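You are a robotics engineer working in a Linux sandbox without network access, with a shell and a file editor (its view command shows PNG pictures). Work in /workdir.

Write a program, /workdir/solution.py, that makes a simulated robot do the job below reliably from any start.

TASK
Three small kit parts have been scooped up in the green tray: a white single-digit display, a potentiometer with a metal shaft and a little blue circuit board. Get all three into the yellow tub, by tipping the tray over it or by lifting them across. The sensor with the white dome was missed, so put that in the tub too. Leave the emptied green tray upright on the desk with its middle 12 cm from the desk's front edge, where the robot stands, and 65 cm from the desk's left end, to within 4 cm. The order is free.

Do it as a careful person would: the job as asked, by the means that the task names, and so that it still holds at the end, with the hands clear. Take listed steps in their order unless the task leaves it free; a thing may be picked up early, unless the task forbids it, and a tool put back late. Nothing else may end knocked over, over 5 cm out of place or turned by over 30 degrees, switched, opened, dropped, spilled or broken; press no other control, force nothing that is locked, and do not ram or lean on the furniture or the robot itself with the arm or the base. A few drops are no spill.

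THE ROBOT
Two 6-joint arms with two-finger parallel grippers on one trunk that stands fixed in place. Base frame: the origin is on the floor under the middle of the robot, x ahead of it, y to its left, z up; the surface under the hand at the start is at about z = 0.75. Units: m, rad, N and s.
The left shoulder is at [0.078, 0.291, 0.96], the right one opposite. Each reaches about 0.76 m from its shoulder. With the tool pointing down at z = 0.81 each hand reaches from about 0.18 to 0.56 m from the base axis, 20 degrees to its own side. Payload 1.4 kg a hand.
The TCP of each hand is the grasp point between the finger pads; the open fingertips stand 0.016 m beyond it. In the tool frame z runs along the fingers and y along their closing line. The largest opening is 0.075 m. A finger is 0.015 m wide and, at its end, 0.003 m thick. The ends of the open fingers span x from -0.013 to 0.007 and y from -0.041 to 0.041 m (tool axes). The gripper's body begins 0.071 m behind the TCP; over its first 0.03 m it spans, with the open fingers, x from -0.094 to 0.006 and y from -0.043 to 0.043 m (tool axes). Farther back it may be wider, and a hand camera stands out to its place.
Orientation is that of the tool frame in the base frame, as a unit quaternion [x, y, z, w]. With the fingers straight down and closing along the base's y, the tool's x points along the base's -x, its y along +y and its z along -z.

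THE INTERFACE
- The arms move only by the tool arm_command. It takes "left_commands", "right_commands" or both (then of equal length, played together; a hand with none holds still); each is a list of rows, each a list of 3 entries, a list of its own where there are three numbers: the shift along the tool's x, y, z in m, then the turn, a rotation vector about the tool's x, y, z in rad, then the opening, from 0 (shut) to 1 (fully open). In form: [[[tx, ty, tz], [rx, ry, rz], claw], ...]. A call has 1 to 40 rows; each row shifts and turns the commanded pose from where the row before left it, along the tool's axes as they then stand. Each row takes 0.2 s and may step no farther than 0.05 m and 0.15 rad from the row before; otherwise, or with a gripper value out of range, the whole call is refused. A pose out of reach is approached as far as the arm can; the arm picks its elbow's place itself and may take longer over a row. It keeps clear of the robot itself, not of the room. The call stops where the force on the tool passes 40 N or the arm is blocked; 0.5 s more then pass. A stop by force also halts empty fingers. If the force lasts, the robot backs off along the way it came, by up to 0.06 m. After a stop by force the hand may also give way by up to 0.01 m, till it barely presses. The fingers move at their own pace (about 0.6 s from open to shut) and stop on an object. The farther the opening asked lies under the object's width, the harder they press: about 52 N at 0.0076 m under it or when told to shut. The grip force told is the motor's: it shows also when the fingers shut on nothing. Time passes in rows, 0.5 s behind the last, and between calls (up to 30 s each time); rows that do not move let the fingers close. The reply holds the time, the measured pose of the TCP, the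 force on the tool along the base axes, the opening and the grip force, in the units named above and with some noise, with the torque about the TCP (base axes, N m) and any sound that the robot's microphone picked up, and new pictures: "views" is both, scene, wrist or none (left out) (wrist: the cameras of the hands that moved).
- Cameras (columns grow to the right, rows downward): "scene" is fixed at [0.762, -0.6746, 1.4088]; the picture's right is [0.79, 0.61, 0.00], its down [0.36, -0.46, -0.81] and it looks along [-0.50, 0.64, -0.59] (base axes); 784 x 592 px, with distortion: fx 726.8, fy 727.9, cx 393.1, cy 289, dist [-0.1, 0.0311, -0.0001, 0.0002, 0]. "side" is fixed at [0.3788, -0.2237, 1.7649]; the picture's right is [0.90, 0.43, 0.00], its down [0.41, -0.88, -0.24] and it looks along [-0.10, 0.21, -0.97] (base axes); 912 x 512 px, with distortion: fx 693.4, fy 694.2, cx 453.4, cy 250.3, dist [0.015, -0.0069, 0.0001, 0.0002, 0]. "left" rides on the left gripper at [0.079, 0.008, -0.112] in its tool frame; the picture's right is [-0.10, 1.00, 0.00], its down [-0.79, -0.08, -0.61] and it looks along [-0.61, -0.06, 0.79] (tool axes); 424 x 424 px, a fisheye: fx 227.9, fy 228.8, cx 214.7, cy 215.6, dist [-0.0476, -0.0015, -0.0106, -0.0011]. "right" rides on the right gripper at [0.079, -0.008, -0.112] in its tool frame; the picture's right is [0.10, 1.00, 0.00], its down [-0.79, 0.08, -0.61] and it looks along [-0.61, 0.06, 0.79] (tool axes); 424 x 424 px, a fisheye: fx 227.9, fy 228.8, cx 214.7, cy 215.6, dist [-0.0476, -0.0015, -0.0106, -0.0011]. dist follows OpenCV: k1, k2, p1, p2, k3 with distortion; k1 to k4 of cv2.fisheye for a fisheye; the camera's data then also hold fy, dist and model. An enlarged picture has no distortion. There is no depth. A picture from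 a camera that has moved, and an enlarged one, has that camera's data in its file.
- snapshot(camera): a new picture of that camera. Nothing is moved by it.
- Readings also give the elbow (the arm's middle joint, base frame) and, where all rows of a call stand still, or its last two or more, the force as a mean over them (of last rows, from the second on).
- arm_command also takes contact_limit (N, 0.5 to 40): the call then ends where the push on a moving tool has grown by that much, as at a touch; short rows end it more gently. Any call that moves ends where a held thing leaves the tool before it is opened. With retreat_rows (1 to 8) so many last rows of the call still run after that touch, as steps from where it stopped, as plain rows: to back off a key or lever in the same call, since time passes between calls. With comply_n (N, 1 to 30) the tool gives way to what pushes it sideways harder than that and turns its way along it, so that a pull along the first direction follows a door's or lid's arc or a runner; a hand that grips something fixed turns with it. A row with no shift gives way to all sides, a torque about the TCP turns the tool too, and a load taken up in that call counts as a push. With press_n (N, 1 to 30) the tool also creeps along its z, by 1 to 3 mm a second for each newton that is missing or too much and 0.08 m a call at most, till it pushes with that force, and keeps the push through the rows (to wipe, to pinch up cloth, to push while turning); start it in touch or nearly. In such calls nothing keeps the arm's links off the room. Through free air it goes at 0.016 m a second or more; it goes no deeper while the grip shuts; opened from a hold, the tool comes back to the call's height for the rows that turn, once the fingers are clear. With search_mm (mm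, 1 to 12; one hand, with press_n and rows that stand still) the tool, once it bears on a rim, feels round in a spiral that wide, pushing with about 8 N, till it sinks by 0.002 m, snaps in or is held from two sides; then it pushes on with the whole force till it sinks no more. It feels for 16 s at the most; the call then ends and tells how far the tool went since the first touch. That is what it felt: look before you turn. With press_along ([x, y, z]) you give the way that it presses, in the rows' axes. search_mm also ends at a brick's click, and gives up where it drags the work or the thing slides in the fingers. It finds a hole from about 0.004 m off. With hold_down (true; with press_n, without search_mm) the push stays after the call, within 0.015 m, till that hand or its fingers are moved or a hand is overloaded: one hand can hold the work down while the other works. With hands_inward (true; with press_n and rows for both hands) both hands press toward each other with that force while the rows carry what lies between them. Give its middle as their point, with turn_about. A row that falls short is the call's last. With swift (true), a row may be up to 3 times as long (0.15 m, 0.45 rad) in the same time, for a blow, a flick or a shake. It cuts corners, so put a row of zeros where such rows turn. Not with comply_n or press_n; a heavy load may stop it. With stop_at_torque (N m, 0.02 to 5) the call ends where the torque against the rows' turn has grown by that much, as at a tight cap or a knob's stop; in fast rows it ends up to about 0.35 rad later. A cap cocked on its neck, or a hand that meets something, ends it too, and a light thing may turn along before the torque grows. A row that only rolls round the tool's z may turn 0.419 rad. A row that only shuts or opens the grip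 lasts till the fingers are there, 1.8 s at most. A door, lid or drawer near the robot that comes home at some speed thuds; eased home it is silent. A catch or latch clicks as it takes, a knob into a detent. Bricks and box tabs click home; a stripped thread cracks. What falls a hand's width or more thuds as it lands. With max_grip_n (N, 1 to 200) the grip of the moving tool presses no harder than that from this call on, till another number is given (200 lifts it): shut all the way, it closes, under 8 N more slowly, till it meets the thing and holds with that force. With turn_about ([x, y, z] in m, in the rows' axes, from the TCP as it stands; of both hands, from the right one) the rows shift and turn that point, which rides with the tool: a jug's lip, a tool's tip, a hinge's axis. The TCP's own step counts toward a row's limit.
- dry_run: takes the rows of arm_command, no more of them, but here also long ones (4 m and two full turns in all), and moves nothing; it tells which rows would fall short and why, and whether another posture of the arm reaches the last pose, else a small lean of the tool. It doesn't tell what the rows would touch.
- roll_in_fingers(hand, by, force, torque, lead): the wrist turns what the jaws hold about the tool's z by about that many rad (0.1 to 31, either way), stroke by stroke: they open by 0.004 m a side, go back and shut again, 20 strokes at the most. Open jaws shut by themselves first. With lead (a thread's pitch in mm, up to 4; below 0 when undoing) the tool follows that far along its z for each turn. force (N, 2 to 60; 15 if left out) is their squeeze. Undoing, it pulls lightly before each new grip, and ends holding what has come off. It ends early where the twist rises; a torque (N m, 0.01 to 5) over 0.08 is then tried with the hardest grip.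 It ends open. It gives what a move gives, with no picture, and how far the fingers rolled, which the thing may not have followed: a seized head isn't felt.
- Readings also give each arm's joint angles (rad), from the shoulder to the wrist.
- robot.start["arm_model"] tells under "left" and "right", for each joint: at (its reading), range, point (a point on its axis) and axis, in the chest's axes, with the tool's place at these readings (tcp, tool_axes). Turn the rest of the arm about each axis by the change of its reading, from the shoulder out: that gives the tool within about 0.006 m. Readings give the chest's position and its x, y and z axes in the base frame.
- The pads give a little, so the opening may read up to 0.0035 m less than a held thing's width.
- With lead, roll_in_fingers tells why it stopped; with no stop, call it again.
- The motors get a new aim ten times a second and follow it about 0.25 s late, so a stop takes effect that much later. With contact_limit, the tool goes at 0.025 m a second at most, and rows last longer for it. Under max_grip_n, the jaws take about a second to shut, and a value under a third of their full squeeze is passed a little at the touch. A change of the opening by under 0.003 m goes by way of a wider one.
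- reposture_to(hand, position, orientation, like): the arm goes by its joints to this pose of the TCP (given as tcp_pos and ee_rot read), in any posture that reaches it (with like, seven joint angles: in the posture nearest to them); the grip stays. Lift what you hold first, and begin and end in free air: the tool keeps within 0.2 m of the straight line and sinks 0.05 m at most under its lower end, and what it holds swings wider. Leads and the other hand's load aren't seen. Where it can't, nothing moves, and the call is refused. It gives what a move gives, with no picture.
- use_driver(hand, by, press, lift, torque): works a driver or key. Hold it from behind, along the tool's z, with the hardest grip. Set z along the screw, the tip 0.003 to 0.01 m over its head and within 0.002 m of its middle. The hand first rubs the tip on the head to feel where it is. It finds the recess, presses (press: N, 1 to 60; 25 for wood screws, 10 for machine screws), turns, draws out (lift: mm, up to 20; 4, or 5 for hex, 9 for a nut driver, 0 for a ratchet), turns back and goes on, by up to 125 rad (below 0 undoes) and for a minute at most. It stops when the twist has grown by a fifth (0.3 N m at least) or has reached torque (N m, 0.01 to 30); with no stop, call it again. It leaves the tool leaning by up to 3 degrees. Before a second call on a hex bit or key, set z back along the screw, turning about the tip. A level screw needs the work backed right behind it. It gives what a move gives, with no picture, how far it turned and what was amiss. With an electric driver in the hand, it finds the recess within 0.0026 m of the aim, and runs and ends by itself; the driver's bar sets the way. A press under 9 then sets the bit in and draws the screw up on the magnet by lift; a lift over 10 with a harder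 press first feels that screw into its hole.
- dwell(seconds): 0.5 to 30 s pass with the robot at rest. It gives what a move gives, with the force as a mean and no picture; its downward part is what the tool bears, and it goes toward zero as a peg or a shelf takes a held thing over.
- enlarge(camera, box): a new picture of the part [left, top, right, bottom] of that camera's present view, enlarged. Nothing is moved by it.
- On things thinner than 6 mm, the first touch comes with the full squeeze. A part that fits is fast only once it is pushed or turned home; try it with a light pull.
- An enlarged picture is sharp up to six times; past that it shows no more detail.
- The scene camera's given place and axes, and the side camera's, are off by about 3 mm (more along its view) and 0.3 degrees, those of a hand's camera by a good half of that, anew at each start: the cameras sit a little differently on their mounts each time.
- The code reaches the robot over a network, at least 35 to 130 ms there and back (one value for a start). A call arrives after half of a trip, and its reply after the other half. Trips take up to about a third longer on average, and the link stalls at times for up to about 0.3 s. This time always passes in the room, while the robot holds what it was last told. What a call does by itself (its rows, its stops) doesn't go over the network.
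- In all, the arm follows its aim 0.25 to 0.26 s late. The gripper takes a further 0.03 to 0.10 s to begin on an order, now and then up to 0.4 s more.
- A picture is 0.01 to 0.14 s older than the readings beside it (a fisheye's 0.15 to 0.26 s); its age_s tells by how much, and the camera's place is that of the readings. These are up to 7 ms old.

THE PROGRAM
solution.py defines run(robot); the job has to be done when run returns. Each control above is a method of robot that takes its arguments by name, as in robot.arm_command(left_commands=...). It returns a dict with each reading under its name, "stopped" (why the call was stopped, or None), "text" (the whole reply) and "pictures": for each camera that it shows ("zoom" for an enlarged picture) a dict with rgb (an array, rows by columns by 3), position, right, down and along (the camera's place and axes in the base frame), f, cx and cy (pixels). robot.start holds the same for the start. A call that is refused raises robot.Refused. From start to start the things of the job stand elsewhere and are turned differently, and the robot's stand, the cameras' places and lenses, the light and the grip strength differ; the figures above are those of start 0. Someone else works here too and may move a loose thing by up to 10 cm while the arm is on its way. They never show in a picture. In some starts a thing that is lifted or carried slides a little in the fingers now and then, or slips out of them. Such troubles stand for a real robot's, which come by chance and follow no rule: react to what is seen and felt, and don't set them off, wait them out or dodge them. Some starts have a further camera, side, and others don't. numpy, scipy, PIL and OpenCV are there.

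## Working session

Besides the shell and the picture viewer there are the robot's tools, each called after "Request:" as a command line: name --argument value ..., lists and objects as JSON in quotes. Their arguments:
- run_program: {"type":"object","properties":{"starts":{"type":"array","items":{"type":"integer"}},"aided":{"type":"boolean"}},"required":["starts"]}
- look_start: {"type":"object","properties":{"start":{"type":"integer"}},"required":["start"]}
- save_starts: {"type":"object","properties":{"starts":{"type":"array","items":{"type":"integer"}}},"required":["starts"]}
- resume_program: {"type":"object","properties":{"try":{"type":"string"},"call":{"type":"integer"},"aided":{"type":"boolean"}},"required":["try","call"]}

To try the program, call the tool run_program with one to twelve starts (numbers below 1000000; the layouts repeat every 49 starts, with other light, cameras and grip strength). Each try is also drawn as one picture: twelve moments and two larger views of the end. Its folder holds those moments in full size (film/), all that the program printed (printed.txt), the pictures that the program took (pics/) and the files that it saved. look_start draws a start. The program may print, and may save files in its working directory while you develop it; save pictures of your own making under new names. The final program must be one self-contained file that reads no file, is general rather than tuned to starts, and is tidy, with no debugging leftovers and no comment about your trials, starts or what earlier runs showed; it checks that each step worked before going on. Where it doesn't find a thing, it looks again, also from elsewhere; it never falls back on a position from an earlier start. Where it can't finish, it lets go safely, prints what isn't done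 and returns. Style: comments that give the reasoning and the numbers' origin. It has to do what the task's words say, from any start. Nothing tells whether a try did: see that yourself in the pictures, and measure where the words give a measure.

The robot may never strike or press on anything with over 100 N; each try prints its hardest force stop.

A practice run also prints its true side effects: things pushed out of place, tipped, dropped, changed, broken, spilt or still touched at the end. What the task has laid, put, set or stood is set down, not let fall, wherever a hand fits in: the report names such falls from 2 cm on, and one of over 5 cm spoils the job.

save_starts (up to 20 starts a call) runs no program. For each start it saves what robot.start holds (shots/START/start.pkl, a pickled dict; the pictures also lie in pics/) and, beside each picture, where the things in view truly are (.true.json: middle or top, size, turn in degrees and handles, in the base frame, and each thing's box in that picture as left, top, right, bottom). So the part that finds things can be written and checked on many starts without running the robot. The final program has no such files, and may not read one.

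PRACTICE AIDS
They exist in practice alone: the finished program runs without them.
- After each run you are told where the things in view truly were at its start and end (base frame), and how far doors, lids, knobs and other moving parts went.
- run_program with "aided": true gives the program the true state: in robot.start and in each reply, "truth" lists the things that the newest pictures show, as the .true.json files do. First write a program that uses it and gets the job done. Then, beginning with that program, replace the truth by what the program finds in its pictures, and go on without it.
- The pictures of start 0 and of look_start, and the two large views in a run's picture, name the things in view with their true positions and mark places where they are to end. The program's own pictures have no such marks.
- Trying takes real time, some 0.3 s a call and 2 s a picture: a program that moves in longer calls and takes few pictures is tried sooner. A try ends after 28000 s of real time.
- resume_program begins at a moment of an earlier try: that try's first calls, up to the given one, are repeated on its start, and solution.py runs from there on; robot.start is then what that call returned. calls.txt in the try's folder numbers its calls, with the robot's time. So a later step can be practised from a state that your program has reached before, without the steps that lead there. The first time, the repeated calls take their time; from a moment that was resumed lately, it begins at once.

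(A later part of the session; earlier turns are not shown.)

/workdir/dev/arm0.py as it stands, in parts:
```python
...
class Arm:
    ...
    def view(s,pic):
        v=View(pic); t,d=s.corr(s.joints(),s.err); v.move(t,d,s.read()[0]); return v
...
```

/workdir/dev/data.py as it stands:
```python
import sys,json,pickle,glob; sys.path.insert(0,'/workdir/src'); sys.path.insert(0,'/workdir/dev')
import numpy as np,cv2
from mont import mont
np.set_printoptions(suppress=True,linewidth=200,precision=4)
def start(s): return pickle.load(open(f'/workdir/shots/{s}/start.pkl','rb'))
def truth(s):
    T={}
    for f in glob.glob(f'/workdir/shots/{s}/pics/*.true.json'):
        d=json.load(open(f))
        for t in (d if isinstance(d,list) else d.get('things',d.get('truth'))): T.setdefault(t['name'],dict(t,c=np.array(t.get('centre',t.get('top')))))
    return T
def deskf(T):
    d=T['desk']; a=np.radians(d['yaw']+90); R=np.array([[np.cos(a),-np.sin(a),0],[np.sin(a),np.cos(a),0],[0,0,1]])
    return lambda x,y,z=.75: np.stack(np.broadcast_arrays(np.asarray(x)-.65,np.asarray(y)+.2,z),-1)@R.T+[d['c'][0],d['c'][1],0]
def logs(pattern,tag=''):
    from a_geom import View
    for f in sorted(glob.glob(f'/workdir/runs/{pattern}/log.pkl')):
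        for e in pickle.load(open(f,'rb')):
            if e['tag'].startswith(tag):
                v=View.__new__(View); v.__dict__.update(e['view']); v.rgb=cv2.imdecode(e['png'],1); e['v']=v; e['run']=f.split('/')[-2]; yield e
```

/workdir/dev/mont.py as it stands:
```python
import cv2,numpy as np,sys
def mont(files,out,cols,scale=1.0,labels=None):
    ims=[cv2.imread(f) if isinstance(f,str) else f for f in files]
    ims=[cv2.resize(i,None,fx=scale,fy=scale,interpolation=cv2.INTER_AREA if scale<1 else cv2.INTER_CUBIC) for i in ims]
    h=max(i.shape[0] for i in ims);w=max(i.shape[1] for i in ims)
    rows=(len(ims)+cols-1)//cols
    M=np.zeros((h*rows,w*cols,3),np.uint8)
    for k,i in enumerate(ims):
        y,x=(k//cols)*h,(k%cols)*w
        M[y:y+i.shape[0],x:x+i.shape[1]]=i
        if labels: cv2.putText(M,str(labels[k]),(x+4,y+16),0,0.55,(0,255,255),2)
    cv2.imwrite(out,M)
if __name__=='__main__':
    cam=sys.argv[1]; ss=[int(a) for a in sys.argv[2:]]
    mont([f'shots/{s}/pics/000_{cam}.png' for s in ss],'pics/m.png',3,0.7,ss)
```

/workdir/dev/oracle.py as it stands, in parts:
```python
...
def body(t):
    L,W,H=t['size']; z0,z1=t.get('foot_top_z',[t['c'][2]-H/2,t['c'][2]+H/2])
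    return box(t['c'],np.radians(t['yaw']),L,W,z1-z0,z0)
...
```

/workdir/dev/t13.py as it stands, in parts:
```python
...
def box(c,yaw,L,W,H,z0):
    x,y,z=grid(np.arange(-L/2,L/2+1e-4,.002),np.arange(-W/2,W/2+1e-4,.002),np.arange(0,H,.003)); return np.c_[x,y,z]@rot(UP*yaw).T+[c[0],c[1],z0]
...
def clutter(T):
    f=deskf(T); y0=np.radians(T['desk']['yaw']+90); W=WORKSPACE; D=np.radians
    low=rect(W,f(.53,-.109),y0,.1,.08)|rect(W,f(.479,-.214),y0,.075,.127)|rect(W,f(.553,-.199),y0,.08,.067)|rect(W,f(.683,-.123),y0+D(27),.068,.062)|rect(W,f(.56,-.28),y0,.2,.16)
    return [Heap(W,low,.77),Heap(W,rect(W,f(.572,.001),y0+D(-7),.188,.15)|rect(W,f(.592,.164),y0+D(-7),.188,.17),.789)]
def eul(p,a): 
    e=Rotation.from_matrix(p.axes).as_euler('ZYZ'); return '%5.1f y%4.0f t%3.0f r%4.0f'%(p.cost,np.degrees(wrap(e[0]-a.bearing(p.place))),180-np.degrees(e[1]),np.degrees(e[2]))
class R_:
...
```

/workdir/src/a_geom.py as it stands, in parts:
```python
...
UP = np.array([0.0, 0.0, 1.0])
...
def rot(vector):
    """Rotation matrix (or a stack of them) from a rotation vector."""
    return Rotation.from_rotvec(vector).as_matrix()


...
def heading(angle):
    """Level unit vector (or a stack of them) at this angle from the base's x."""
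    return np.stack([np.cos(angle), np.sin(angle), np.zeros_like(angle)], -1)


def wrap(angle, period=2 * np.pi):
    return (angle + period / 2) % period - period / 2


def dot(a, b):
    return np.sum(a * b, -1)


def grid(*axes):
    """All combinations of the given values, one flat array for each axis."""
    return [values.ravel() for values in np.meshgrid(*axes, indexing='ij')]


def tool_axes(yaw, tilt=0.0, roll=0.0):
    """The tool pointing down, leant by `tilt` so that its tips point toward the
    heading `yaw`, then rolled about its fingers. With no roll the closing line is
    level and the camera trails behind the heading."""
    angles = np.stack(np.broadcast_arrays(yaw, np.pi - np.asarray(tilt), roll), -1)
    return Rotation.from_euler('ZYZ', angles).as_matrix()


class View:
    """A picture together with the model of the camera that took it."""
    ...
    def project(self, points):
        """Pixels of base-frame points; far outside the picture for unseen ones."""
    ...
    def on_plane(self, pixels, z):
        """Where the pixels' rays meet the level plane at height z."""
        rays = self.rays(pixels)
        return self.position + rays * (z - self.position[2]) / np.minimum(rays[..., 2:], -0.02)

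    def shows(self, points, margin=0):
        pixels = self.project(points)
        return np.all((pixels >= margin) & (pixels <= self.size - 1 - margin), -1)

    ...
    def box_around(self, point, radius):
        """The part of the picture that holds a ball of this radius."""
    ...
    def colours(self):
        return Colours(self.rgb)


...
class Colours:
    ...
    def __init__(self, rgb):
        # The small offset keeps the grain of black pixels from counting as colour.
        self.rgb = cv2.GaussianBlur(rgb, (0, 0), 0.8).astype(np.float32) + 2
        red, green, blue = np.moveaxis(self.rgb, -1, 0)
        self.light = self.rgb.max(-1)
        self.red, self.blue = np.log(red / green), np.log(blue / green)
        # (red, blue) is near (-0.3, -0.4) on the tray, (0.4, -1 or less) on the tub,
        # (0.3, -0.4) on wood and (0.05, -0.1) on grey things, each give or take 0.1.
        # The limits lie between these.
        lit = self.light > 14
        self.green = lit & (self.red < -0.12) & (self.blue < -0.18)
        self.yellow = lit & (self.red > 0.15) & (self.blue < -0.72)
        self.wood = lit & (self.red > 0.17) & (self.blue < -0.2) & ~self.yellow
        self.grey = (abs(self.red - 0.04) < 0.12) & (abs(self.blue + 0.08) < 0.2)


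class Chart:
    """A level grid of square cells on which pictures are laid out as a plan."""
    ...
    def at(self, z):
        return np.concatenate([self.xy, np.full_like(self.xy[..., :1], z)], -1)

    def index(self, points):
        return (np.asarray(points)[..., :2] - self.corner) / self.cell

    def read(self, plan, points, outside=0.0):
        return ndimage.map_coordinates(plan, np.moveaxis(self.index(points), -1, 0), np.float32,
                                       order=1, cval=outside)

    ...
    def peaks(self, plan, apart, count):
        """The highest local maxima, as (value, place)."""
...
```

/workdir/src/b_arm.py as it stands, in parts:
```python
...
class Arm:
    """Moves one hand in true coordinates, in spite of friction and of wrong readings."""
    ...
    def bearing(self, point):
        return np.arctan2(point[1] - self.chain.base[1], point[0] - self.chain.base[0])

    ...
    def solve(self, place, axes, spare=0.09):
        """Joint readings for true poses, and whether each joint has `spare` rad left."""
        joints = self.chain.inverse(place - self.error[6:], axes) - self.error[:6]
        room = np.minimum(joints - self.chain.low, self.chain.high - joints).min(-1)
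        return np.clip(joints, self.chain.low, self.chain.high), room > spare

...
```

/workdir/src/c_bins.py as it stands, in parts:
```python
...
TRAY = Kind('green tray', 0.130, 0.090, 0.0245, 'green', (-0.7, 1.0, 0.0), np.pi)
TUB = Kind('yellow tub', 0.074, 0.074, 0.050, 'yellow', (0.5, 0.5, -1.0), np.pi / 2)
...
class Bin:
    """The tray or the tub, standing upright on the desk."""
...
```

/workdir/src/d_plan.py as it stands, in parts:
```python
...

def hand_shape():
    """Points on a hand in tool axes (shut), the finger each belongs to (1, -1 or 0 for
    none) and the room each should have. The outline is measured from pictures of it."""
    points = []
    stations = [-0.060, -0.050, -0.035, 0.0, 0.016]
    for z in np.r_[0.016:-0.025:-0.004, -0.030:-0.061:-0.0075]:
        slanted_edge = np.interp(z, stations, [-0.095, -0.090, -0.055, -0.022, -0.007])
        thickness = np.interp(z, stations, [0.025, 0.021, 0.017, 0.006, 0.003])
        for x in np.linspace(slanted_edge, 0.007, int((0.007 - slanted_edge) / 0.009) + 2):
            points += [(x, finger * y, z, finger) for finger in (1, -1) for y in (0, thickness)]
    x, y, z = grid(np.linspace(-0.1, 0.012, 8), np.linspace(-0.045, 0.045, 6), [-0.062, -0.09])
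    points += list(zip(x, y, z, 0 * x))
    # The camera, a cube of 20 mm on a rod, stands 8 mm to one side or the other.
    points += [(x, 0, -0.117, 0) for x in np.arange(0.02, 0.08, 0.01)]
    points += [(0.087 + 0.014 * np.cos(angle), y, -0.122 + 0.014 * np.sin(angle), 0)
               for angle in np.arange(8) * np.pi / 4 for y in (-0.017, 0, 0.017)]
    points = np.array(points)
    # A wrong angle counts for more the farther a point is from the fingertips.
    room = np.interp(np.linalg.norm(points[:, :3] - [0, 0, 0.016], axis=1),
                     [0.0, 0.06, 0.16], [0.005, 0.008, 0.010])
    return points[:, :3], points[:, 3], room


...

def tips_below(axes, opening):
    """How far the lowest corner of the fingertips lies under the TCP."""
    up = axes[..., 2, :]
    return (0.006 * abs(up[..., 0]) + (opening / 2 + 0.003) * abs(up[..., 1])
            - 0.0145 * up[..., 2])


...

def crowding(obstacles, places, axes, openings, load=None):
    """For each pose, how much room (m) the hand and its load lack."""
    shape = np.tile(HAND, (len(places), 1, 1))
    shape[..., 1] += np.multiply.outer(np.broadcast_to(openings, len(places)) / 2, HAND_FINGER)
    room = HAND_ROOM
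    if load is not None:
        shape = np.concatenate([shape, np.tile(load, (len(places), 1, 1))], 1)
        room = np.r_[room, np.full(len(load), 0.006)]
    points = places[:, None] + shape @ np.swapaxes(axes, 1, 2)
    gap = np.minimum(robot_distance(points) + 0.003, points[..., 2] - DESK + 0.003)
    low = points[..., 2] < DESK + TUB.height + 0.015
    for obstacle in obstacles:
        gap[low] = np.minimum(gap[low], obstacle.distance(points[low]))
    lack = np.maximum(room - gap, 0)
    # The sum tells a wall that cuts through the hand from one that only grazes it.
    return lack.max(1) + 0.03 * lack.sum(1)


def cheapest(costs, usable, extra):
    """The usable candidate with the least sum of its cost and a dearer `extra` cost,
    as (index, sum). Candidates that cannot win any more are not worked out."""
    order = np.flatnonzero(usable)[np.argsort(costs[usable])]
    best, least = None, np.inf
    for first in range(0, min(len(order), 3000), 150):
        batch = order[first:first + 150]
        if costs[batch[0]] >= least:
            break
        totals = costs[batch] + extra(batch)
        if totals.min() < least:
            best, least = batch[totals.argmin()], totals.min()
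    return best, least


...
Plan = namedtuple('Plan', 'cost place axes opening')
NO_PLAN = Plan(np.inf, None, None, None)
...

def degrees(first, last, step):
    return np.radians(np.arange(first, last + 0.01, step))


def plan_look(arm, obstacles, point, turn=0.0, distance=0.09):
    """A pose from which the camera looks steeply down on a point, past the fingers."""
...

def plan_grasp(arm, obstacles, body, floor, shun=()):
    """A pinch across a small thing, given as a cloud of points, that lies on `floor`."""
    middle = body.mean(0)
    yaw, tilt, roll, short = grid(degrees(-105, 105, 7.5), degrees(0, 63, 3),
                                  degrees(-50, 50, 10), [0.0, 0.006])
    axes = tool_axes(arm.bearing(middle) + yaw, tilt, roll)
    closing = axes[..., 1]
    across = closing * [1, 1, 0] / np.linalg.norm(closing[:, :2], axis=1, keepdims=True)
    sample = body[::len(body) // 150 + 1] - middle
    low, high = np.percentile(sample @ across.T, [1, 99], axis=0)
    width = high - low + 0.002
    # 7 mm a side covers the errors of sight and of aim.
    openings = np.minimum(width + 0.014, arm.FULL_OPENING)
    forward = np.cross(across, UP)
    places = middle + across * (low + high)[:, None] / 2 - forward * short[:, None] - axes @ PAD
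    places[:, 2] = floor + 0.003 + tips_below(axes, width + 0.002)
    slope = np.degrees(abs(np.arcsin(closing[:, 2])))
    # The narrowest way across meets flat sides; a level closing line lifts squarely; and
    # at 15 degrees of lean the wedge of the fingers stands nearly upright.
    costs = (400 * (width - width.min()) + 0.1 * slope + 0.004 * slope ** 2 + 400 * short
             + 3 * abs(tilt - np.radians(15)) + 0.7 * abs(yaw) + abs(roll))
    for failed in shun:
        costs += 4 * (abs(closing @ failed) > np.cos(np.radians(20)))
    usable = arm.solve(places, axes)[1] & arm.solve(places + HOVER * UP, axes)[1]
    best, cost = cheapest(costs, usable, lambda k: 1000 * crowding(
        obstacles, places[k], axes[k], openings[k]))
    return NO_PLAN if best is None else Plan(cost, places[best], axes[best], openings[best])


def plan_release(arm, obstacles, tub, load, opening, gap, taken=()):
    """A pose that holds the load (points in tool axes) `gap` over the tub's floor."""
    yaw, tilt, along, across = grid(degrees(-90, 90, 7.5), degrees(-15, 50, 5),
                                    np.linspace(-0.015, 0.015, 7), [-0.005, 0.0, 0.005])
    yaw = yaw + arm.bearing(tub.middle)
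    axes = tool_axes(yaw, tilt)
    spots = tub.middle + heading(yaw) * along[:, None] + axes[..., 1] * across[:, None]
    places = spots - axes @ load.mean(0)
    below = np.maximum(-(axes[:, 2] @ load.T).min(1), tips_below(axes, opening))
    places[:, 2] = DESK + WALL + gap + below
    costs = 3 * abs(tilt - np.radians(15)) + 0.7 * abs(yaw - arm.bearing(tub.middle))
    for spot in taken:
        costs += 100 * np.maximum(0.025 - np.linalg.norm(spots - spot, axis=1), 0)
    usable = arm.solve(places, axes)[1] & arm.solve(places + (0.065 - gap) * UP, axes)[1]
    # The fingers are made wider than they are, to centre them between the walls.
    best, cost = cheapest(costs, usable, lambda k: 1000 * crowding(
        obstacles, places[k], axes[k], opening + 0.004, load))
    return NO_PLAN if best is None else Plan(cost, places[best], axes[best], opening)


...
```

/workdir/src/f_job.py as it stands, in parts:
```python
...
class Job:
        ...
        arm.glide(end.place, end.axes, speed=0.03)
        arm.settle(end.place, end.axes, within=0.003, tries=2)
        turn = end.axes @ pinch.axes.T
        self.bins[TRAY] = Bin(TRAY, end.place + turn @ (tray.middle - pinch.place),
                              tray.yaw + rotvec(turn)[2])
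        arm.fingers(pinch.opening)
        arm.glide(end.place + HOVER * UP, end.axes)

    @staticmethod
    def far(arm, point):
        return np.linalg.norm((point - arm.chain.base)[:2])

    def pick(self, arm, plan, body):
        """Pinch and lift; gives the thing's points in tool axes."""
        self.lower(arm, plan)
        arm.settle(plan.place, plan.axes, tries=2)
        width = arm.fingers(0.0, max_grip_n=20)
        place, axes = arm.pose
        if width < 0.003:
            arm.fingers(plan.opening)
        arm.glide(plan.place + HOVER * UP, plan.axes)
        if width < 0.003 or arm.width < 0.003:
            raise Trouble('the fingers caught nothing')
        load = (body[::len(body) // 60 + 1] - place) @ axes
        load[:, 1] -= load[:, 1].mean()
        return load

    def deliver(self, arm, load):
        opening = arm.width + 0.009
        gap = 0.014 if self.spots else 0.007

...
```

```bash
cd /workdir; python - <<'E'
s=open('src/d_plan.py').read()
a=s.index('def hand_shape'); b=s.index('def tips_below')
s=s[:a]+'''# A finger's outline, measured from pictures of it: along the tool's z, where its slanted
# edge lies in x and how thick it is. Its straight edge runs along x = 0.006.
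STATIONS = [-0.060, -0.050, -0.035, 0.0, 0.0145]
SLANTED_EDGE = [-0.095, -0.090, -0.055, -0.018, -0.006]
THICKNESS = [0.025, 0.021, 0.017, 0.006, 0.003]
PAD = np.array([-0.002, 0.0, 0.009])


def hand_shape(side):
    """Points on a shut hand in tool axes, each with the share of the half opening by which
    it moves along y and the room that it should have."""
    points = []
    for z in np.r_[0.0145:-0.026:-0.004, -0.030:-0.061:-0.0075]:
        edge, thickness = np.interp(z, STATIONS, SLANTED_EDGE), np.interp(z, STATIONS, THICKNESS)
        for x in np.linspace(edge, 0.006, int((0.006 - edge) / 0.009) + 2):
            points += [(x, finger * y, z, finger) for finger in (1, -1) for y in (0, thickness)]
    # Nothing else may stand between the fingers either.
    points += [(x, 0, 0.0145, share) for x in (-0.005, 0.005) for share in np.linspace(-0.75, 0.75, 7)]
    x, y, z = grid(np.linspace(-0.094, 0.006, 8), np.linspace(-0.043, 0.043, 6), [-0.065, -0.1])
    points += list(zip(x, y, z, 0 * x))
    # The camera is a cube of 20 mm on a rod, 8 mm to the hand's own side.
    points += [(x, 0, -0.117, 0) for x in np.arange(0.02, 0.08, 0.01)]
    points += [(0.087 + 0.014 * np.cos(angle), 0.008 * side + y, -0.122 + 0.014 * np.sin(angle), 0)
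               for angle in np.arange(8) * np.pi / 4 for y in (-0.01, 0.01)]
    points = np.array(points)
    # A wrong angle counts for more the farther a point is from the fingertips.
    room = np.interp(np.linalg.norm(points[:, :3] - PAD, axis=1), [0.0, 0.06], [0.004, 0.007])
    return points[:, :3], points[:, 3], room


HANDS = {'left': hand_shape(1), 'right': hand_shape(-1)}


'''+s[b:]
a=s.index('def crowding'); b=s.index('    if load is not None')
s=s[:a]+'''def crowding(arm, obstacles, places, axes, openings, load=None):
    """For each pose, how much room (m) the hand and its load lack."""
    shape, shares, room = HANDS[arm.side]
    shape = np.tile(shape, (len(places), 1, 1))
    shape[..., 1] += np.multiply.outer(np.broadcast_to(openings, len(places)) / 2, shares)
'''+s[b:]
s=s.replace("crowding(obstacles","crowding(arm, obstacles").replace("crowding(\n        obstacles","crowding(\n        arm, obstacles")
s=s.replace("points[..., 2] - DESK + 0.003)","points[..., 2] - DESK + 0.002)")
a=s.index('def plan_grasp'); b=s.index('def plan_release')
s=s[:a]+'''def plan_grasp(arm, obstacles, body, floor, shun=()):
    """A pinch across a small thing, given as a cloud of points, that lies on `floor`."""
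    middle = body.mean(0)
    sample = body[::len(body) // 300 + 1]
    yaw, tilt, roll = grid(degrees(-105, 105, 7.5), degrees(0, 66, 2), degrees(-45, 45, 7.5))
    axes = tool_axes(arm.bearing(middle) + yaw, tilt, roll)
    near = arm.solve(middle - axes @ (PAD + [0, 0, 0.012]), axes)[1]
    # The play on either side covers the errors of sight and of aim.
    pose, short, play = grid(np.flatnonzero(near), [0.0, 0.003, 0.006, 0.009], [0.007, 0.005])
    low, high = (edge((sample - middle) @ axes[..., 1].T, 0)[pose] for edge in (np.min, np.max))
    yaw, tilt, roll, axes = yaw[pose], tilt[pose], roll[pose], axes[pose]
    closing, width = axes[..., 1], high - low
    openings = np.minimum(width + 2 * play, arm.FULL_OPENING)
    forward = np.cross(closing, UP)
    forward /= np.linalg.norm(forward, axis=1, keepdims=True)
    upward = np.cross(forward, closing)
    places = middle + closing * (low + high)[:, None] / 2 - forward * short[:, None] - axes @ PAD
    places += upward * (floor + 0.002 + tips_below(axes, openings) - places[:, 2])[:, None] / upward[:, 2:]
    slope = np.degrees(abs(np.arcsin(closing[:, 2])))
    # The narrowest way across meets flat sides; a level closing line lifts squarely; and
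    # at 15 degrees of lean the wedge of the fingers stands nearly upright.
    costs = (400 * (width - width[slope < 3].min(initial=1)) + 0.25 * slope + 300 * short
             + 1000 * (0.007 - play) + 3 * abs(tilt - np.radians(15)) + 0.7 * abs(yaw))
    for failed in shun:
        costs += 4 * (abs(closing @ failed) > np.cos(np.radians(15)))

    def lack(k):
        # If the pads miss the thing's widest part, even with an error of 2 mm, they
        # squeeze it out.
        x, y, z = np.moveaxis((sample - places[k, None]) @ axes[k], -1, 0)
        covered = (z < 0.0125) & (x < 0.004) & (x > np.interp(z, STATIONS, SLANTED_EDGE) + 0.002)
        held = np.max(y, 1, where=covered, initial=-0.1) - np.min(y, 1, where=covered, initial=0.1)
        return (2000 * (width[k] - held)
                + 1000 * crowding(arm, obstacles, places[k], axes[k], openings[k]))

    best, cost = cheapest(costs, arm.solve(places, axes)[1], lack)
    return NO_PLAN if best is None else Plan(cost, places[best], axes[best], openings[best])


'''+s[b:]
s=s.replace("min(len(order), 3000)","min(len(order), 6000)")
open('src/d_plan.py','w').write(s)
E
cat > dev/t23.py <<'E'
from t13 import *
import warnings; warnings.simplefilter('ignore')
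def sensor_body(c,yaw):
    pts=[(x,y,z) for x in np.linspace(-.012,.012,5) for y in np.linspace(-.016,.016,9) for z in(0,)]
    pts+=[(x,y,.0035) for x in np.linspace(-.0115,.0115,6) for y in np.linspace(-.0115,.0115,6)]
    pts+=[(x,y,z) for x in(-.01,.01) for y in np.linspace(-.013,.013,5) for z in(-.004,-.008)]
    a,e=grid(np.arange(16)*np.pi/8,np.radians([10,25,45,70])); pts+=list(np.c_[np.cos(a)*np.cos(e),np.sin(a)*np.cos(e),np.sin(e)]*.0107+[0,0,.003])
    return np.array(pts)@rot(UP*yaw).T+[c[0],c[1],.7625]
if __name__=='__main__':
  for s in map(int,sys.argv[1:]):
    t0=time.time();st=start(s);T=truth(s);f=deskf(T); arms=[Arm(R_(st),x) for x in('left','right')]
    tray=Bin(TRAY,T['parts tray']['c'],np.radians(T['parts tray']['yaw'])); tub=Bin(TUB,T['spent cell tub']['c'],np.radians(T['spent cell tub']['yaw']))
    ob=clutter(T); goal=f(.28,.1); y0=np.radians(T['desk']['yaw']+90); t2=Bin(TRAY,goal,tray.yaw)
    sens=sensor_body(f(.619,-.107),y0+np.radians(-34)); board=box(f(.325,.09),y0,.028,.022,.013,.753)
    for a in arms:
        g=plan_grasp(a,ob+[tub,t2],board,.753); gs=plan_grasp(a,ob+[tub,t2],sens,.752)
        print('%2d'%s,a.side[0],' | '.join(n+' '+(eul(p,a)+' o%.0f'%(p.opening*1000) if p.place is not None else ' '*25) for n,p in(('board',g),('sens',gs))),'%.0fs'%(time.time()-t0),((np.r_[f(.619,-.107)[:2],.7655]-gs.place)@gs.axes*1000).round(1) if gs.place is not None else '')
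E
cd dev; python t23.py 0 8 1 7 22 5 3 6 12
```

```text
 0 l board   5.4 y  38 t 18 r   0 o36 | sens  31.9 y  -7 t 46 r  30 o51 3s [ 3.7  1.1 15.4]
 0 r board   7.0 y -53 t 20 r   0 o38 | sens   3.7 y  31 t 26 r  -8 o38 5s [-8.2 -0.2 10. ]
 8 l board   5.8 y  15 t 18 r   0 o37 | sens  53.6 y   8 t 58 r  30 o44 3s [ 2.1  1.6 19.4]
 8 r board   7.6 y -53 t 42 r  -0 o36 | sens  26.4 y  15 t 56 r -30 o39 5s [ 2.4 -1.5 16.2]
 1 l board   5.4 y  23 t 18 r   0 o37 | sens  89.1 y  -0 t 66 r   7 o43 2s [-4.8  0.4 17.6]
 1 r board   7.1 y -53 t 26 r   0 o37 | sens  16.1 y  23 t 52 r -23 o38 4s [ 1.7 -0.9 12.2]
 7 l board   4.6 y  30 t 18 r  -0 o36 | sens                           1s 
 7 r board   5.9 y -45 t 18 r  -0 o37 | sens  11.0 y  30 t 50 r -15 o38 2s [-2.1 -0.5 12.9]
22 l board   6.6 y  23 t 20 r   0 o38 | sens  23.8 y  15 t 48 r  30 o44 3s [ 3.3  1.2 14.5]
22 r board   7.9 y -61 t 36 r   0 o37 | sens   9.8 y  23 t 46 r  -7 o39 5s [-4.  -0.3 11.3]
 5 l board   6.5 y  30 t 20 r   0 o37 | sens  38.2 y   8 t 52 r  38 o47 4s [ 6.6  1.9 17.4]
 5 r board   6.0 y -53 t 18 r   0 o37 | sens   5.5 y  23 t 40 r -15 o38 5s [-3.4 -0.5 12. ]
 3 l board   7.2 y  38 t 20 r   0 o38 | sens  60.6 y  -7 t 58 r  37 o45 3s [ 8.1  2.1 17. ]
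 3 r board   5.9 y -53 t 18 r  -0 o37 | sens   5.5 y  38 t 40 r  -0 o38 4s [-8.  -0.  11.2]
 6 l board   6.4 y  15 t 20 r  -0 o38 | sens                           1s 
 6 r board   5.8 y -68 t 18 r   0 o37 | sens   5.5 y  54 t 38 r  15 o38 4s [-6.1  0.5 13.5]
12 l board   6.9 y -15 t 20 r   0 o38 | sens                           1s 
12 r board   8.0 y  15 t 32 r   0 o43 | sens   5.4 y   0 t 40 r -15 o38 3s [-3.4 -0.5 12. ]
```

```bash
cd /workdir; python - <<'E'
s=open('src/a_geom.py').read()
s=s.replace('''def grid(*axes):''','''def unit(vectors):
    return vectors / (np.linalg.norm(vectors, axis=-1, keepdims=True) + 1e-12)


def degrees(first, last, step):
    return np.radians(np.arange(first, last + 0.01, step))


def climb(score, start, spread, rounds=5, count=300):
    """The best place for a score that has no usable slope: sample round the start, then
    ever more closely round the best tenth. `spread` has one direction in each row."""
    random = np.random.default_rng(0)
    middle, scatter = np.asarray(start, float), spread.T @ spread
    for _ in range(rounds):
        trials = np.vstack([middle, random.multivariate_normal(middle, scatter, count)])
        values = score(trials)
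        best = trials[np.argsort(-values)[:count // 10]]
        middle, scatter = best[:count // 30].mean(0), np.cov(best.T) + 0.05 * scatter
    return best[0], values.max()


def grid(*axes):''')
s=s.replace('''        self.red, self.blue = np.log''','''        self.shade = np.log(self.rgb.mean(-1) + 6)
        self.red, self.blue = np.log''')
open('src/a_geom.py','w').write(s)
s=open('src/d_plan.py').read()
s=s.replace('''def degrees(first, last, step):
    return np.radians(np.arange(first, last + 0.01, step))


''','')
open('src/d_plan.py','w').write(s)
E
cat > src/c_sensor.py <<'E'
from a_geom import *


# ---------------------------------------------------------------- the sensor

def rectangle(half_x, half_y, z, step=0.003):
    """Points round a level rectangle, and their outward normals."""
    points, normals = [], []
    for sign in (1, -1):
        for x in np.arange(step / 2, half_x, step):
            points += [(x, sign * half_y, z), (-x, sign * half_y, z)]
            normals += [(0, sign, 0)] * 2
        for y in np.arange(step / 2, half_y, step):
            points += [(sign * half_x, y, z), (sign * half_x, -y, z)]
            normals += [(sign, 0, 0)] * 2
    return np.array(points), np.array(normals, float)


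class Sensor:
    """The sensor on its feet: a green board that carries a white plinth and the dome.
    Its pose is the middle of the board's top, then its yaw. Sizes are from pictures."""

    BOARD = (0.012, 0.016)
    PLINTH, PLINTH_TOP = 0.0115, 0.0032
    DOME, DOME_MIDDLE = 0.0107, 0.003
    FEET = 0.0105

    def __init__(self, pose, likeness):
        self.middle, self.yaw, self.likeness = pose[:3], pose[3], likeness

    @classmethod
    def score(cls, view, poses, reach):
        """How well the picture fits each pose, from 0 to 1: bright inside the outlines and
        darker `reach` outside them, green at the board's ends, and a white dome."""
        middles, axes = poses[:, None, :3], rot(poses[:, 3:] * UP)
        # All is worked out in the sensor's own axes.
        eye = (view.position - middles) @ axes
        dome = cls.DOME_MIDDLE * UP
        sight = unit(dome - eye)
        level = unit(np.cross(sight, UP))

        def seen(image, points):
            return view.sample(image, middles + points @ np.swapaxes(axes, 1, 2))

        def past_dome(points):
            return np.linalg.norm(np.cross(dome - eye, unit(points - eye)), axis=-1) > cls.DOME + 3e-4

        def past_plinth(points):
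            rays = points - eye
            on_top = points + rays * (cls.PLINTH_TOP - points[..., 2:]) / rays[..., 2:]
            return abs(on_top[..., :2]).max(-1) > cls.PLINTH

        def contrast(points, normals):
            rays = unit(points - eye)
            across = unit(normals - rays * dot(rays, normals)[..., None])
            return np.tanh(2.5 * (seen(view.colours.shade, points - reach * across)
                                  - seen(view.colours.shade, points + reach * across)))

        def mean(values, visible):
            return (values * visible).sum(1) / (visible.sum(1) + 1)

        board, board_normals = rectangle(*cls.BOARD, 0.0)
        plinth, plinth_normals = rectangle(cls.PLINTH, cls.PLINTH, cls.PLINTH_TOP)
        angles = degrees(-10, 190, 10)[:, None]
        radial = np.cos(angles) * level + np.sin(angles) * np.cross(level, sight)
        skyline = dome + cls.DOME * radial
        edges = mean(np.hstack([contrast(board, board_normals), contrast(plinth, plinth_normals),
                                contrast(skyline, radial)]),
                     np.hstack([past_dome(board) & past_plinth(board), past_dome(plinth),
                                past_plinth(skyline) & (skyline[..., 2] > cls.PLINTH_TOP)]))
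        ends = np.stack(grid([-0.009, -0.006, -0.003, 0.003, 0.006, 0.009], [-0.0137, 0.0137], [0]), -1)
        green = mean(seen(np.clip(-view.colours.red / 0.3, 0, 1), ends),
                     past_dome(ends) & past_plinth(ends))
        face = dome + np.hstack([0.004 * radial[:, ::5], 0.008 * radial[:, 1::2]])
        white = seen(view.colours.grey * np.clip((view.colours.light - 50) / 40, 0, 1), face).mean(1)
        return white * (0.6 * edges + 0.4 * green)

    def cloud(self):
        """Points on the board, the feet, the plinth and the dome."""
        turn, rise = grid(degrees(0, 337.5, 22.5), np.radians([10, 25, 45, 70]))
        dome = self.DOME * (heading(turn) * np.cos(rise)[:, None] + UP * np.sin(rise)[:, None])
        points = np.vstack([rectangle(*self.BOARD, 0.0)[0],
                            rectangle(0.010, 0.013, -0.006, 0.006)[0],
                            rectangle(self.PLINTH, self.PLINTH, self.PLINTH_TOP)[0],
                            dome + self.DOME_MIDDLE * UP])
        return self.middle + points @ rot(self.yaw * UP).T


def fit_sensor(view, near, radius):
    """The sensor's best pose within `radius` of a place, from an enlarged picture."""
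    sight = unit(near - view.position)
    level = unit(np.cross(sight, UP))
    slanted = np.cross(level, sight)
    steps = np.arange(-radius, radius + 1e-6, 0.002)
    sideways, upward = grid(steps, steps)
    places = near + sideways[:, None] * level + upward[:, None] * slanted
    places = view.on_plane(view.project(places), near[2])
    places = places[view.sample(np.float32(view.colours.grey & (view.colours.light > 60)),
                                places + 0.008 * UP) > 0.5]
    if not len(places):
        return Sensor(np.r_[near, 0], 0.0)
    poses = np.vstack([np.c_[places, np.full(len(places), yaw)] for yaw in degrees(0, 165, 15)])
    scores = np.concatenate([Sensor.score(view, some, 0.0015)
                             for some in np.array_split(poses, len(poses) // 1000 + 1)])
    pose = poses[scores.argmax()]
    sight = unit(pose[:3] - view.position)
    spread = np.diag([0.0, 0.0, 0.0, 0.12])
    spread[:3, :3] = 0.0012 * level, 0.0012 * np.cross(level, sight), 0.007 * sight
    for reach, scale in ((0.0008, 1.0), (0.0004, 0.35)):
        pose, likeness = climb(lambda poses: Sensor.score(view, poses, reach), pose, scale * spread, 4)
    return Sensor(pose, likeness)
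E
cat > dev/t24.py <<'E'
from data import *
from c_sensor import *
import time,warnings; warnings.simplefilter('ignore')
def draw(v,S,col=(0,0,255)):
    im=v.rgb[...,::-1].copy(); R=rot(UP*S.yaw); d=S.middle+UP*S.DOME_MIDDLE; s=unit(d-v.position); l=unit(np.cross(s,UP)); a=degrees(-10,190,10)[:,None]
    P=np.vstack([rectangle(*S.BOARD,0.,.002)[0]@R.T+S.middle,rectangle(S.PLINTH,S.PLINTH,S.PLINTH_TOP,.002)[0]@R.T+S.middle,d+S.DOME*(np.cos(a)*l+np.sin(a)*np.cross(l,s))])
    for q in v.project(P): cv2.circle(im,tuple(q.round().astype(int).tolist()),1,col,-1)
    return im
def crop(im,v,c,r=.027,n=260):
    b=v.box_around(c,r); return cv2.resize(im[b[1]:b[3],b[0]:b[2]],(n,n))
if __name__=='__main__':
  ims=[];lab=[]
  for pat in sys.argv[1:]:
   for e in logs(pat):
    if not e['tag'].startswith(('look motion','hover motion','thing')): continue
    v=e['v']; t=e['T']['motion sensor']; c=np.r_[t['c'][:2],.7625]; t0=time.time(); S=fit_sensor(v,c,.02)
    print(e['run'],e['tag'][:11],e['n'],((S.middle-c)*1000).round(1),np.degrees(wrap(S.yaw-np.radians(t['yaw']),np.pi)).round(1),round(S.likeness,2),'%.1fs'%(time.time()-t0))
    ims.append(crop(draw(v,S),v,c)); lab.append('%d %.2f'%(e['n'],S.likeness))
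  mont(ims,'../pics/m.png',5,1,lab)
E
cd dev; python t24.py 010_start8 012_start0
```

```text
010_start8 thing scene 105 [-3.5  4.4 11.8] -0.7 0.66 0.5s
010_start8 thing side 106 [-3.2 -4.7  9.7] 0.2 0.89 0.5s
010_start8 look motion 111 [  1.1 -10.8   2.5] -2.7 0.71 0.4s
010_start8 look motion 116 [-1.6 -8.5  4.2] 0.8 0.81 0.4s
010_start8 hover motio 119 [-0.8 -9.9  3.4] 0.0 0.59 0.4s
010_start8 thing scene 133 [-5.3 -0.6  0.5] -1.1 0.85 0.4s
010_start8 thing side 134 [-2.7 -1.5  5. ] -0.5 0.88 0.4s
010_start8 look motion 139 [-2.5 -8.4  4. ] 2.6 0.82 0.3s
010_start8 look motion 144 [-4.2 -8.3  5.6] 1.3 0.84 0.4s
010_start8 hover motio 147 [ 1.5 -9.   3.3] 0.6 0.65 0.4s
012_start0 hover motio 13 [-1.1 -6.4  0.7] -2.4 0.8 0.4s
012_start0 hover motio 28 [-0.9  0.4  0.6] -3.4 0.66 0.3s
012_start0 hover motio 41 [ 2.7 -4.  -1.2] -0.3 0.69 0.4s
012_start0 hover motio 54 [-0.6 -2.4  1.7] -2.3 0.68 0.4s
012_start0 hover motio 68 [-1.1 -1.8  1.9] -1.4 0.65 0.4s
```

View /workdir/pics/m.png

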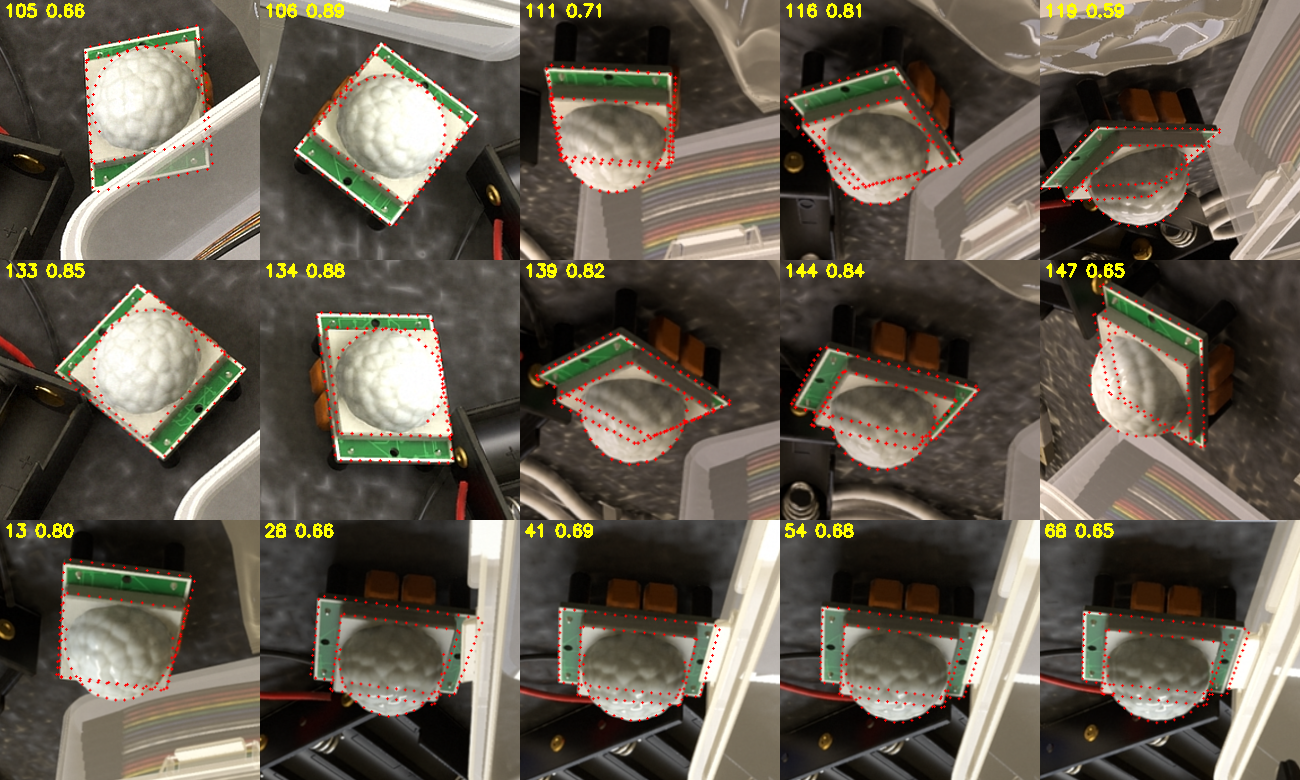

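```bash
cd /workdir/dev; cat > t25.py <<'E'
from t24 import *
D=[]
for pat in ('010_start8','012_start0'):
   for e in logs(pat):
    if not e['tag'].startswith(('look motion','hover motion','thing')) or e['n'] in(28,41,54,105): continue
    v=e['v']; t=e['T']['motion sensor']; c=np.r_[t['c'][:2],.7625]; S=fit_sensor(v,c,.02); D.append([v,np.r_[S.middle,S.yaw]])
names=['PLINTH','PLINTH_TOP','DOME','DOME_MIDDLE']
for it in range(3):
    for n in names:
        b=getattr(Sensor,n); vals=b+np.arange(-6,7)*.0001; sc=[]
        for x in vals:
            setattr(Sensor,n,x); sc.append(np.mean([Sensor.score(v,p[None],.0003)[0] for v,p in D]))
        setattr(Sensor,n,vals[np.argmax(ndimage.gaussian_filter1d(sc,1))])
    for d in D:
        v,p=d; s=unit(p[:3]-v.position); l=unit(np.cross(s,UP)); sp=np.diag([0,0,0,.03]); sp[:3,:3]=.0003*l,.0003*np.cross(l,s),.002*s
        d[1],_=climb(lambda q:Sensor.score(v,q,.0003),p,sp,4)
    print([round(getattr(Sensor,n)*1000,2) for n in names],max(sc),[round(p[2]*1000-762.5,1) for v,p in D])
E
python t25.py
```

```text
[np.float64(11.5), np.float64(3.1), np.float64(10.7), np.float64(3.0)] 0.7384371857347491 [np.float64(5.9), np.float64(2.6), np.float64(3.9), np.float64(3.5), np.float64(0.2), np.float64(-0.9), np.float64(3.9), np.float64(5.3), np.float64(3.3), np.float64(1.6), np.float64(1.9)]
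[np.float64(11.5), np.float64(3.1), np.float64(10.7), np.float64(3.0)] 0.7449201080019582 [np.float64(4.2), np.float64(2.7), np.float64(3.9), np.float64(3.4), np.float64(0.7), np.float64(-1.8), np.float64(3.8), np.float64(5.4), np.float64(3.3), np.float64(1.7), np.float64(2.0)]
[np.float64(11.5), np.float64(3.1), np.float64(10.7), np.float64(3.0)] 0.7450546672262714 [np.float64(4.3), np.float64(2.7), np.float64(3.9), np.float64(3.4), np.float64(0.5), np.float64(-2.1), np.float64(3.9), np.float64(5.2), np.float64(3.3), np.float64(1.6), np.float64(2.0)]
```

```bash
cd /workdir; sed -i 's/PLINTH, PLINTH_TOP = 0.0115, 0.0032/PLINTH, PLINTH_TOP = 0.0115, 0.0031/; s/FEET = 0.0105/FEET = 0.0103/' src/c_sensor.py; cat > dev/t26.py <<'E'
from data import *
from c_bins import *
ims=[];lab=[]
for e in logs('010_*','inspect green'):
    if e['n'] not in (10,38,41,68,35,32,104): continue
    v=e['v']; B=Bin(TRAY,*e['bin']); ch=Chart([0,0],np.array([.068,.048]),.0005); P=(ch.at(0))@B.axes.T+B.middle*[1,1,0]+UP*.759
    C=v.colours; S=lambda im:v.sample(im,P).T
    rgb=np.dstack([S(C.rgb[...,k]) for k in(2,1,0)]); r,b,s=S(C.red),S(C.blue),S(C.shade)
    r0,b0,s0=(np.median(x[30:-30,30:-30]) for x in(r,b,s)); print(e['run'],e['n'],r0,b0,np.exp(s0))
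    ims+=[np.uint8(np.clip(rgb*1.5,0,255))]+[cv2.applyColorMap(np.uint8(np.clip(128+(x-x0)*k,0,255)),cv2.COLORMAP_JET) for x,x0,k in((r,r0,300),(b,b0,300),(s,s0,120))]
mont(ims[:28],'../pics/m.png',4,1)
E
cd dev; python t26.py
```

```text
010_start0 10 -0.22587179 -0.37021455 82.3143
010_start0 35 -0.23686196 -0.4549561 61.825817
010_start0 38 -0.2653174 -0.47314376 60.949574
010_start0 41 -0.21411762 -0.4303025 69.19159
010_start0 68 -0.2564295 -0.45541483 64.000496
010_start8 10 -0.22951718 -0.3792233 71.92262
010_start8 32 -0.2313884 -0.38969514 74.75243
010_start8 35 -0.24267966 -0.39300576 70.96458
010_start8 41 -0.22220792 -0.38355368 71.11217
010_start8 104 -0.28252038 -0.44997135 62.624794
```

View /workdir/pics/m.png

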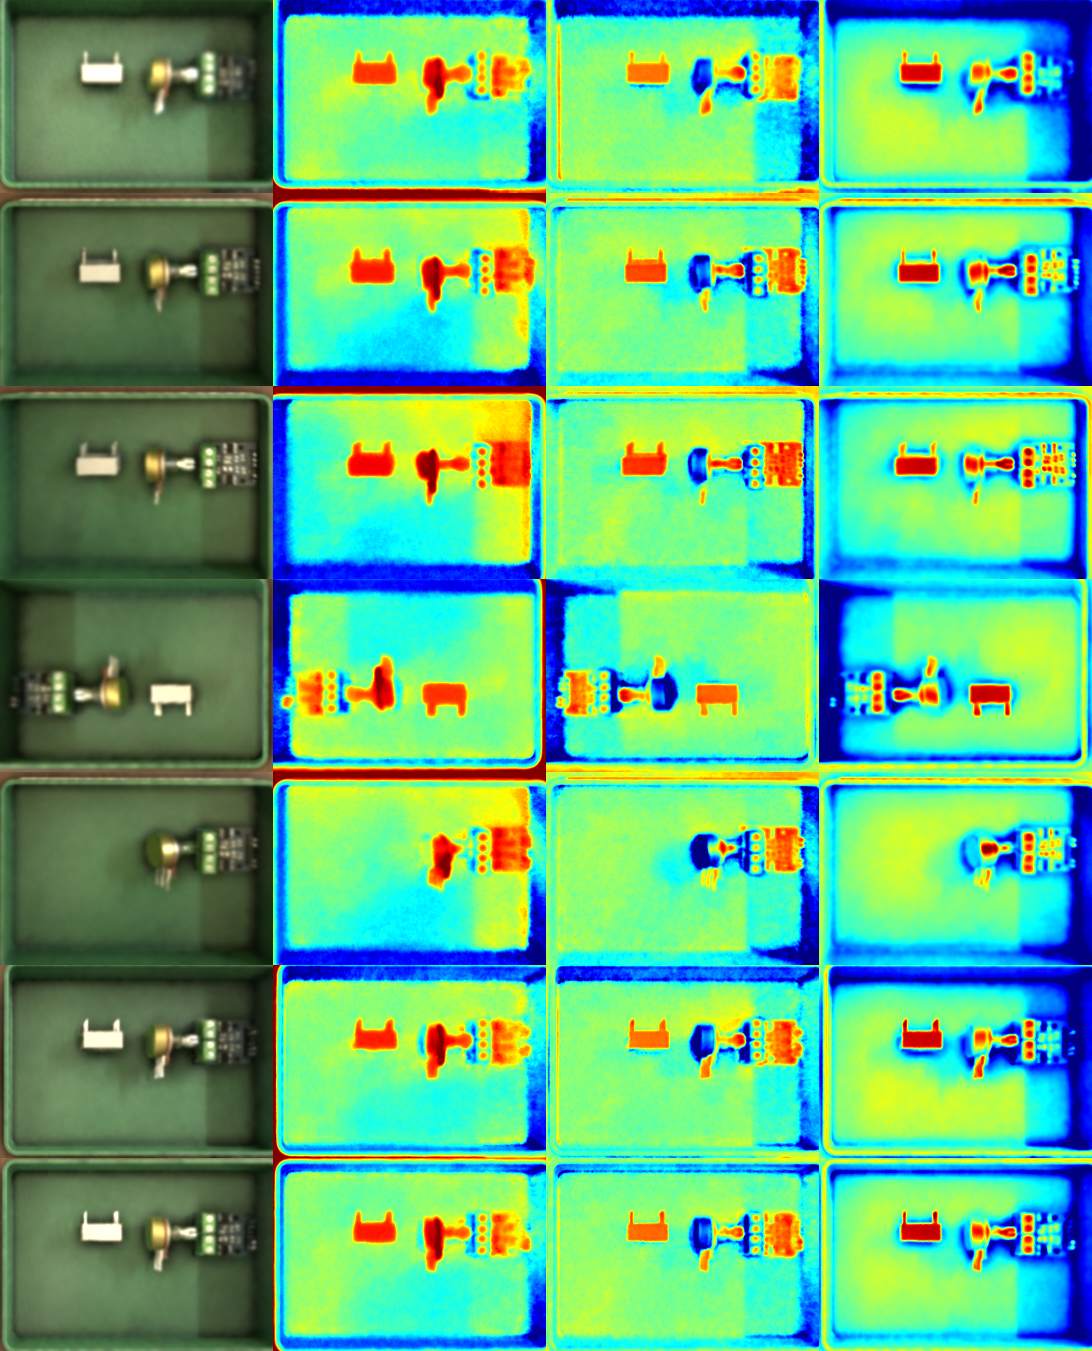

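```bash
cd /workdir; cat >> src/c_sensor.py <<'E'


def sensor_candidates(view, count):
    """Places in a whole picture that may hold the sensor, the likeliest first."""
    points = WORKSPACE.at(Sensor.STANDING)
    white = view.sample(Sensor.whiteness(view), points + 0.008 * UP)
    # The dome is white all over, and what lies round it is not.
    spots = (cv2.blur(white, (3, 3)) > 0.6) & (cv2.blur(white, (15, 15)) < 0.8)
    scores = np.zeros_like(white)
    if spots.any():
        scores[spots] = Sensor.score_all_turns(view, points[spots], 0.002)[0]
    return [np.r_[place, Sensor.STANDING] for _, place in WORKSPACE.peaks(scores, 0.025, count)]
E
python - <<'E'
s=open('src/c_sensor.py').read()
s=s.replace('''    FEET = 0.0103
''','''    FEET = 0.0103
    STANDING = DESK + 0.002 + FEET
''')
s=s.replace('''    @classmethod
    def score(''','''    @staticmethod
    def whiteness(view):
        return view.colours.grey * np.clip((view.colours.light - 50) / 40, 0, 1)

    @classmethod
    def score_all_turns(cls, view, places, reach):
        """For each place the best score, and the yaw that gives it."""
        yaws = degrees(0, 165, 15)
        scores = np.array([np.concatenate([
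            cls.score(view, np.c_[some, np.full(len(some), yaw)], reach)
            for some in np.array_split(places, len(places) // 1000 + 1)]) for yaw in yaws])
        return scores.max(0), yaws[scores.argmax(0)]

    @classmethod
    def score(''')
s=s.replace("seen(view.colours.grey * np.clip((view.colours.light - 50) / 40, 0, 1), face)","seen(cls.whiteness(view), face)")
a=s.index("    places = places[view.sample"); b=s.index("    sight = unit(pose[:3]")
s=s[:a]+'''    places = places[view.sample(Sensor.whiteness(view), places + 0.008 * UP) > 0.3]
    if not len(places):
        return Sensor(np.r_[near, 0], 0.0)
    scores, yaws = Sensor.score_all_turns(view, places, 0.0015)
    pose = np.r_[places[scores.argmax()], yaws[scores.argmax()]]
'''+s[b:]
open('src/c_sensor.py','w').write(s)
E
cat > dev/t27.py <<'E'
from data import *
from c_sensor import *
import time,warnings; warnings.simplefilter('ignore')
for cam in('scene','side'):
  o=[];t0=time.time()
  for s in range(int(sys.argv[1]),int(sys.argv[2])):
    v=View(start(s)['pictures'][cam]); c=deskf(truth(s))(.619,-.107,.7623); C=sensor_candidates(v,8); d=[np.linalg.norm(x-c) for x in C]
    o.append('%d:%s'%(s,(int(np.argmin(d)) if min(d)<.025 else '-') if v.shows(c) else 'out'))
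  print(cam,*o,'%.1fs'%((time.time()-t0)/len(o)))
E
cd dev; python t27.py 0 25 & python t27.py 25 49; wait
```

```text
scene 0:0 1:0 2:0 3:0 4:0 5:0 6:0 7:0 8:0 9:0 10:0 11:0 12:- 13:0 14:4 15:0 16:0 17:0 18:4 19:0 20:0 21:3 22:0 23:1 24:0 3.3s
side 0:0 1:0 2:0 3:0 4:0 5:0 6:0 7:0 8:0 9:0 10:0 11:0 12:0 13:0 14:0 15:0 16:0 17:0 18:3 19:0 20:0 21:0 22:0 23:0 24:0 4.4s
scene 25:0 26:1 27:0 28:0 29:3 30:0 31:2 32:2 33:1 34:0 35:0 36:2 37:0 38:0 39:1 40:0 41:4 42:0 43:0 44:0 45:0 46:0 47:0 48:0 3.8s
side 25:0 26:0 27:0 28:0 29:0 30:0 31:0 32:0 33:0 34:0 35:0 36:0 37:0 38:0 39:0 40:0 41:0 42:0 43:0 44:0 45:0 46:0 47:0 48:0 5.3s
```

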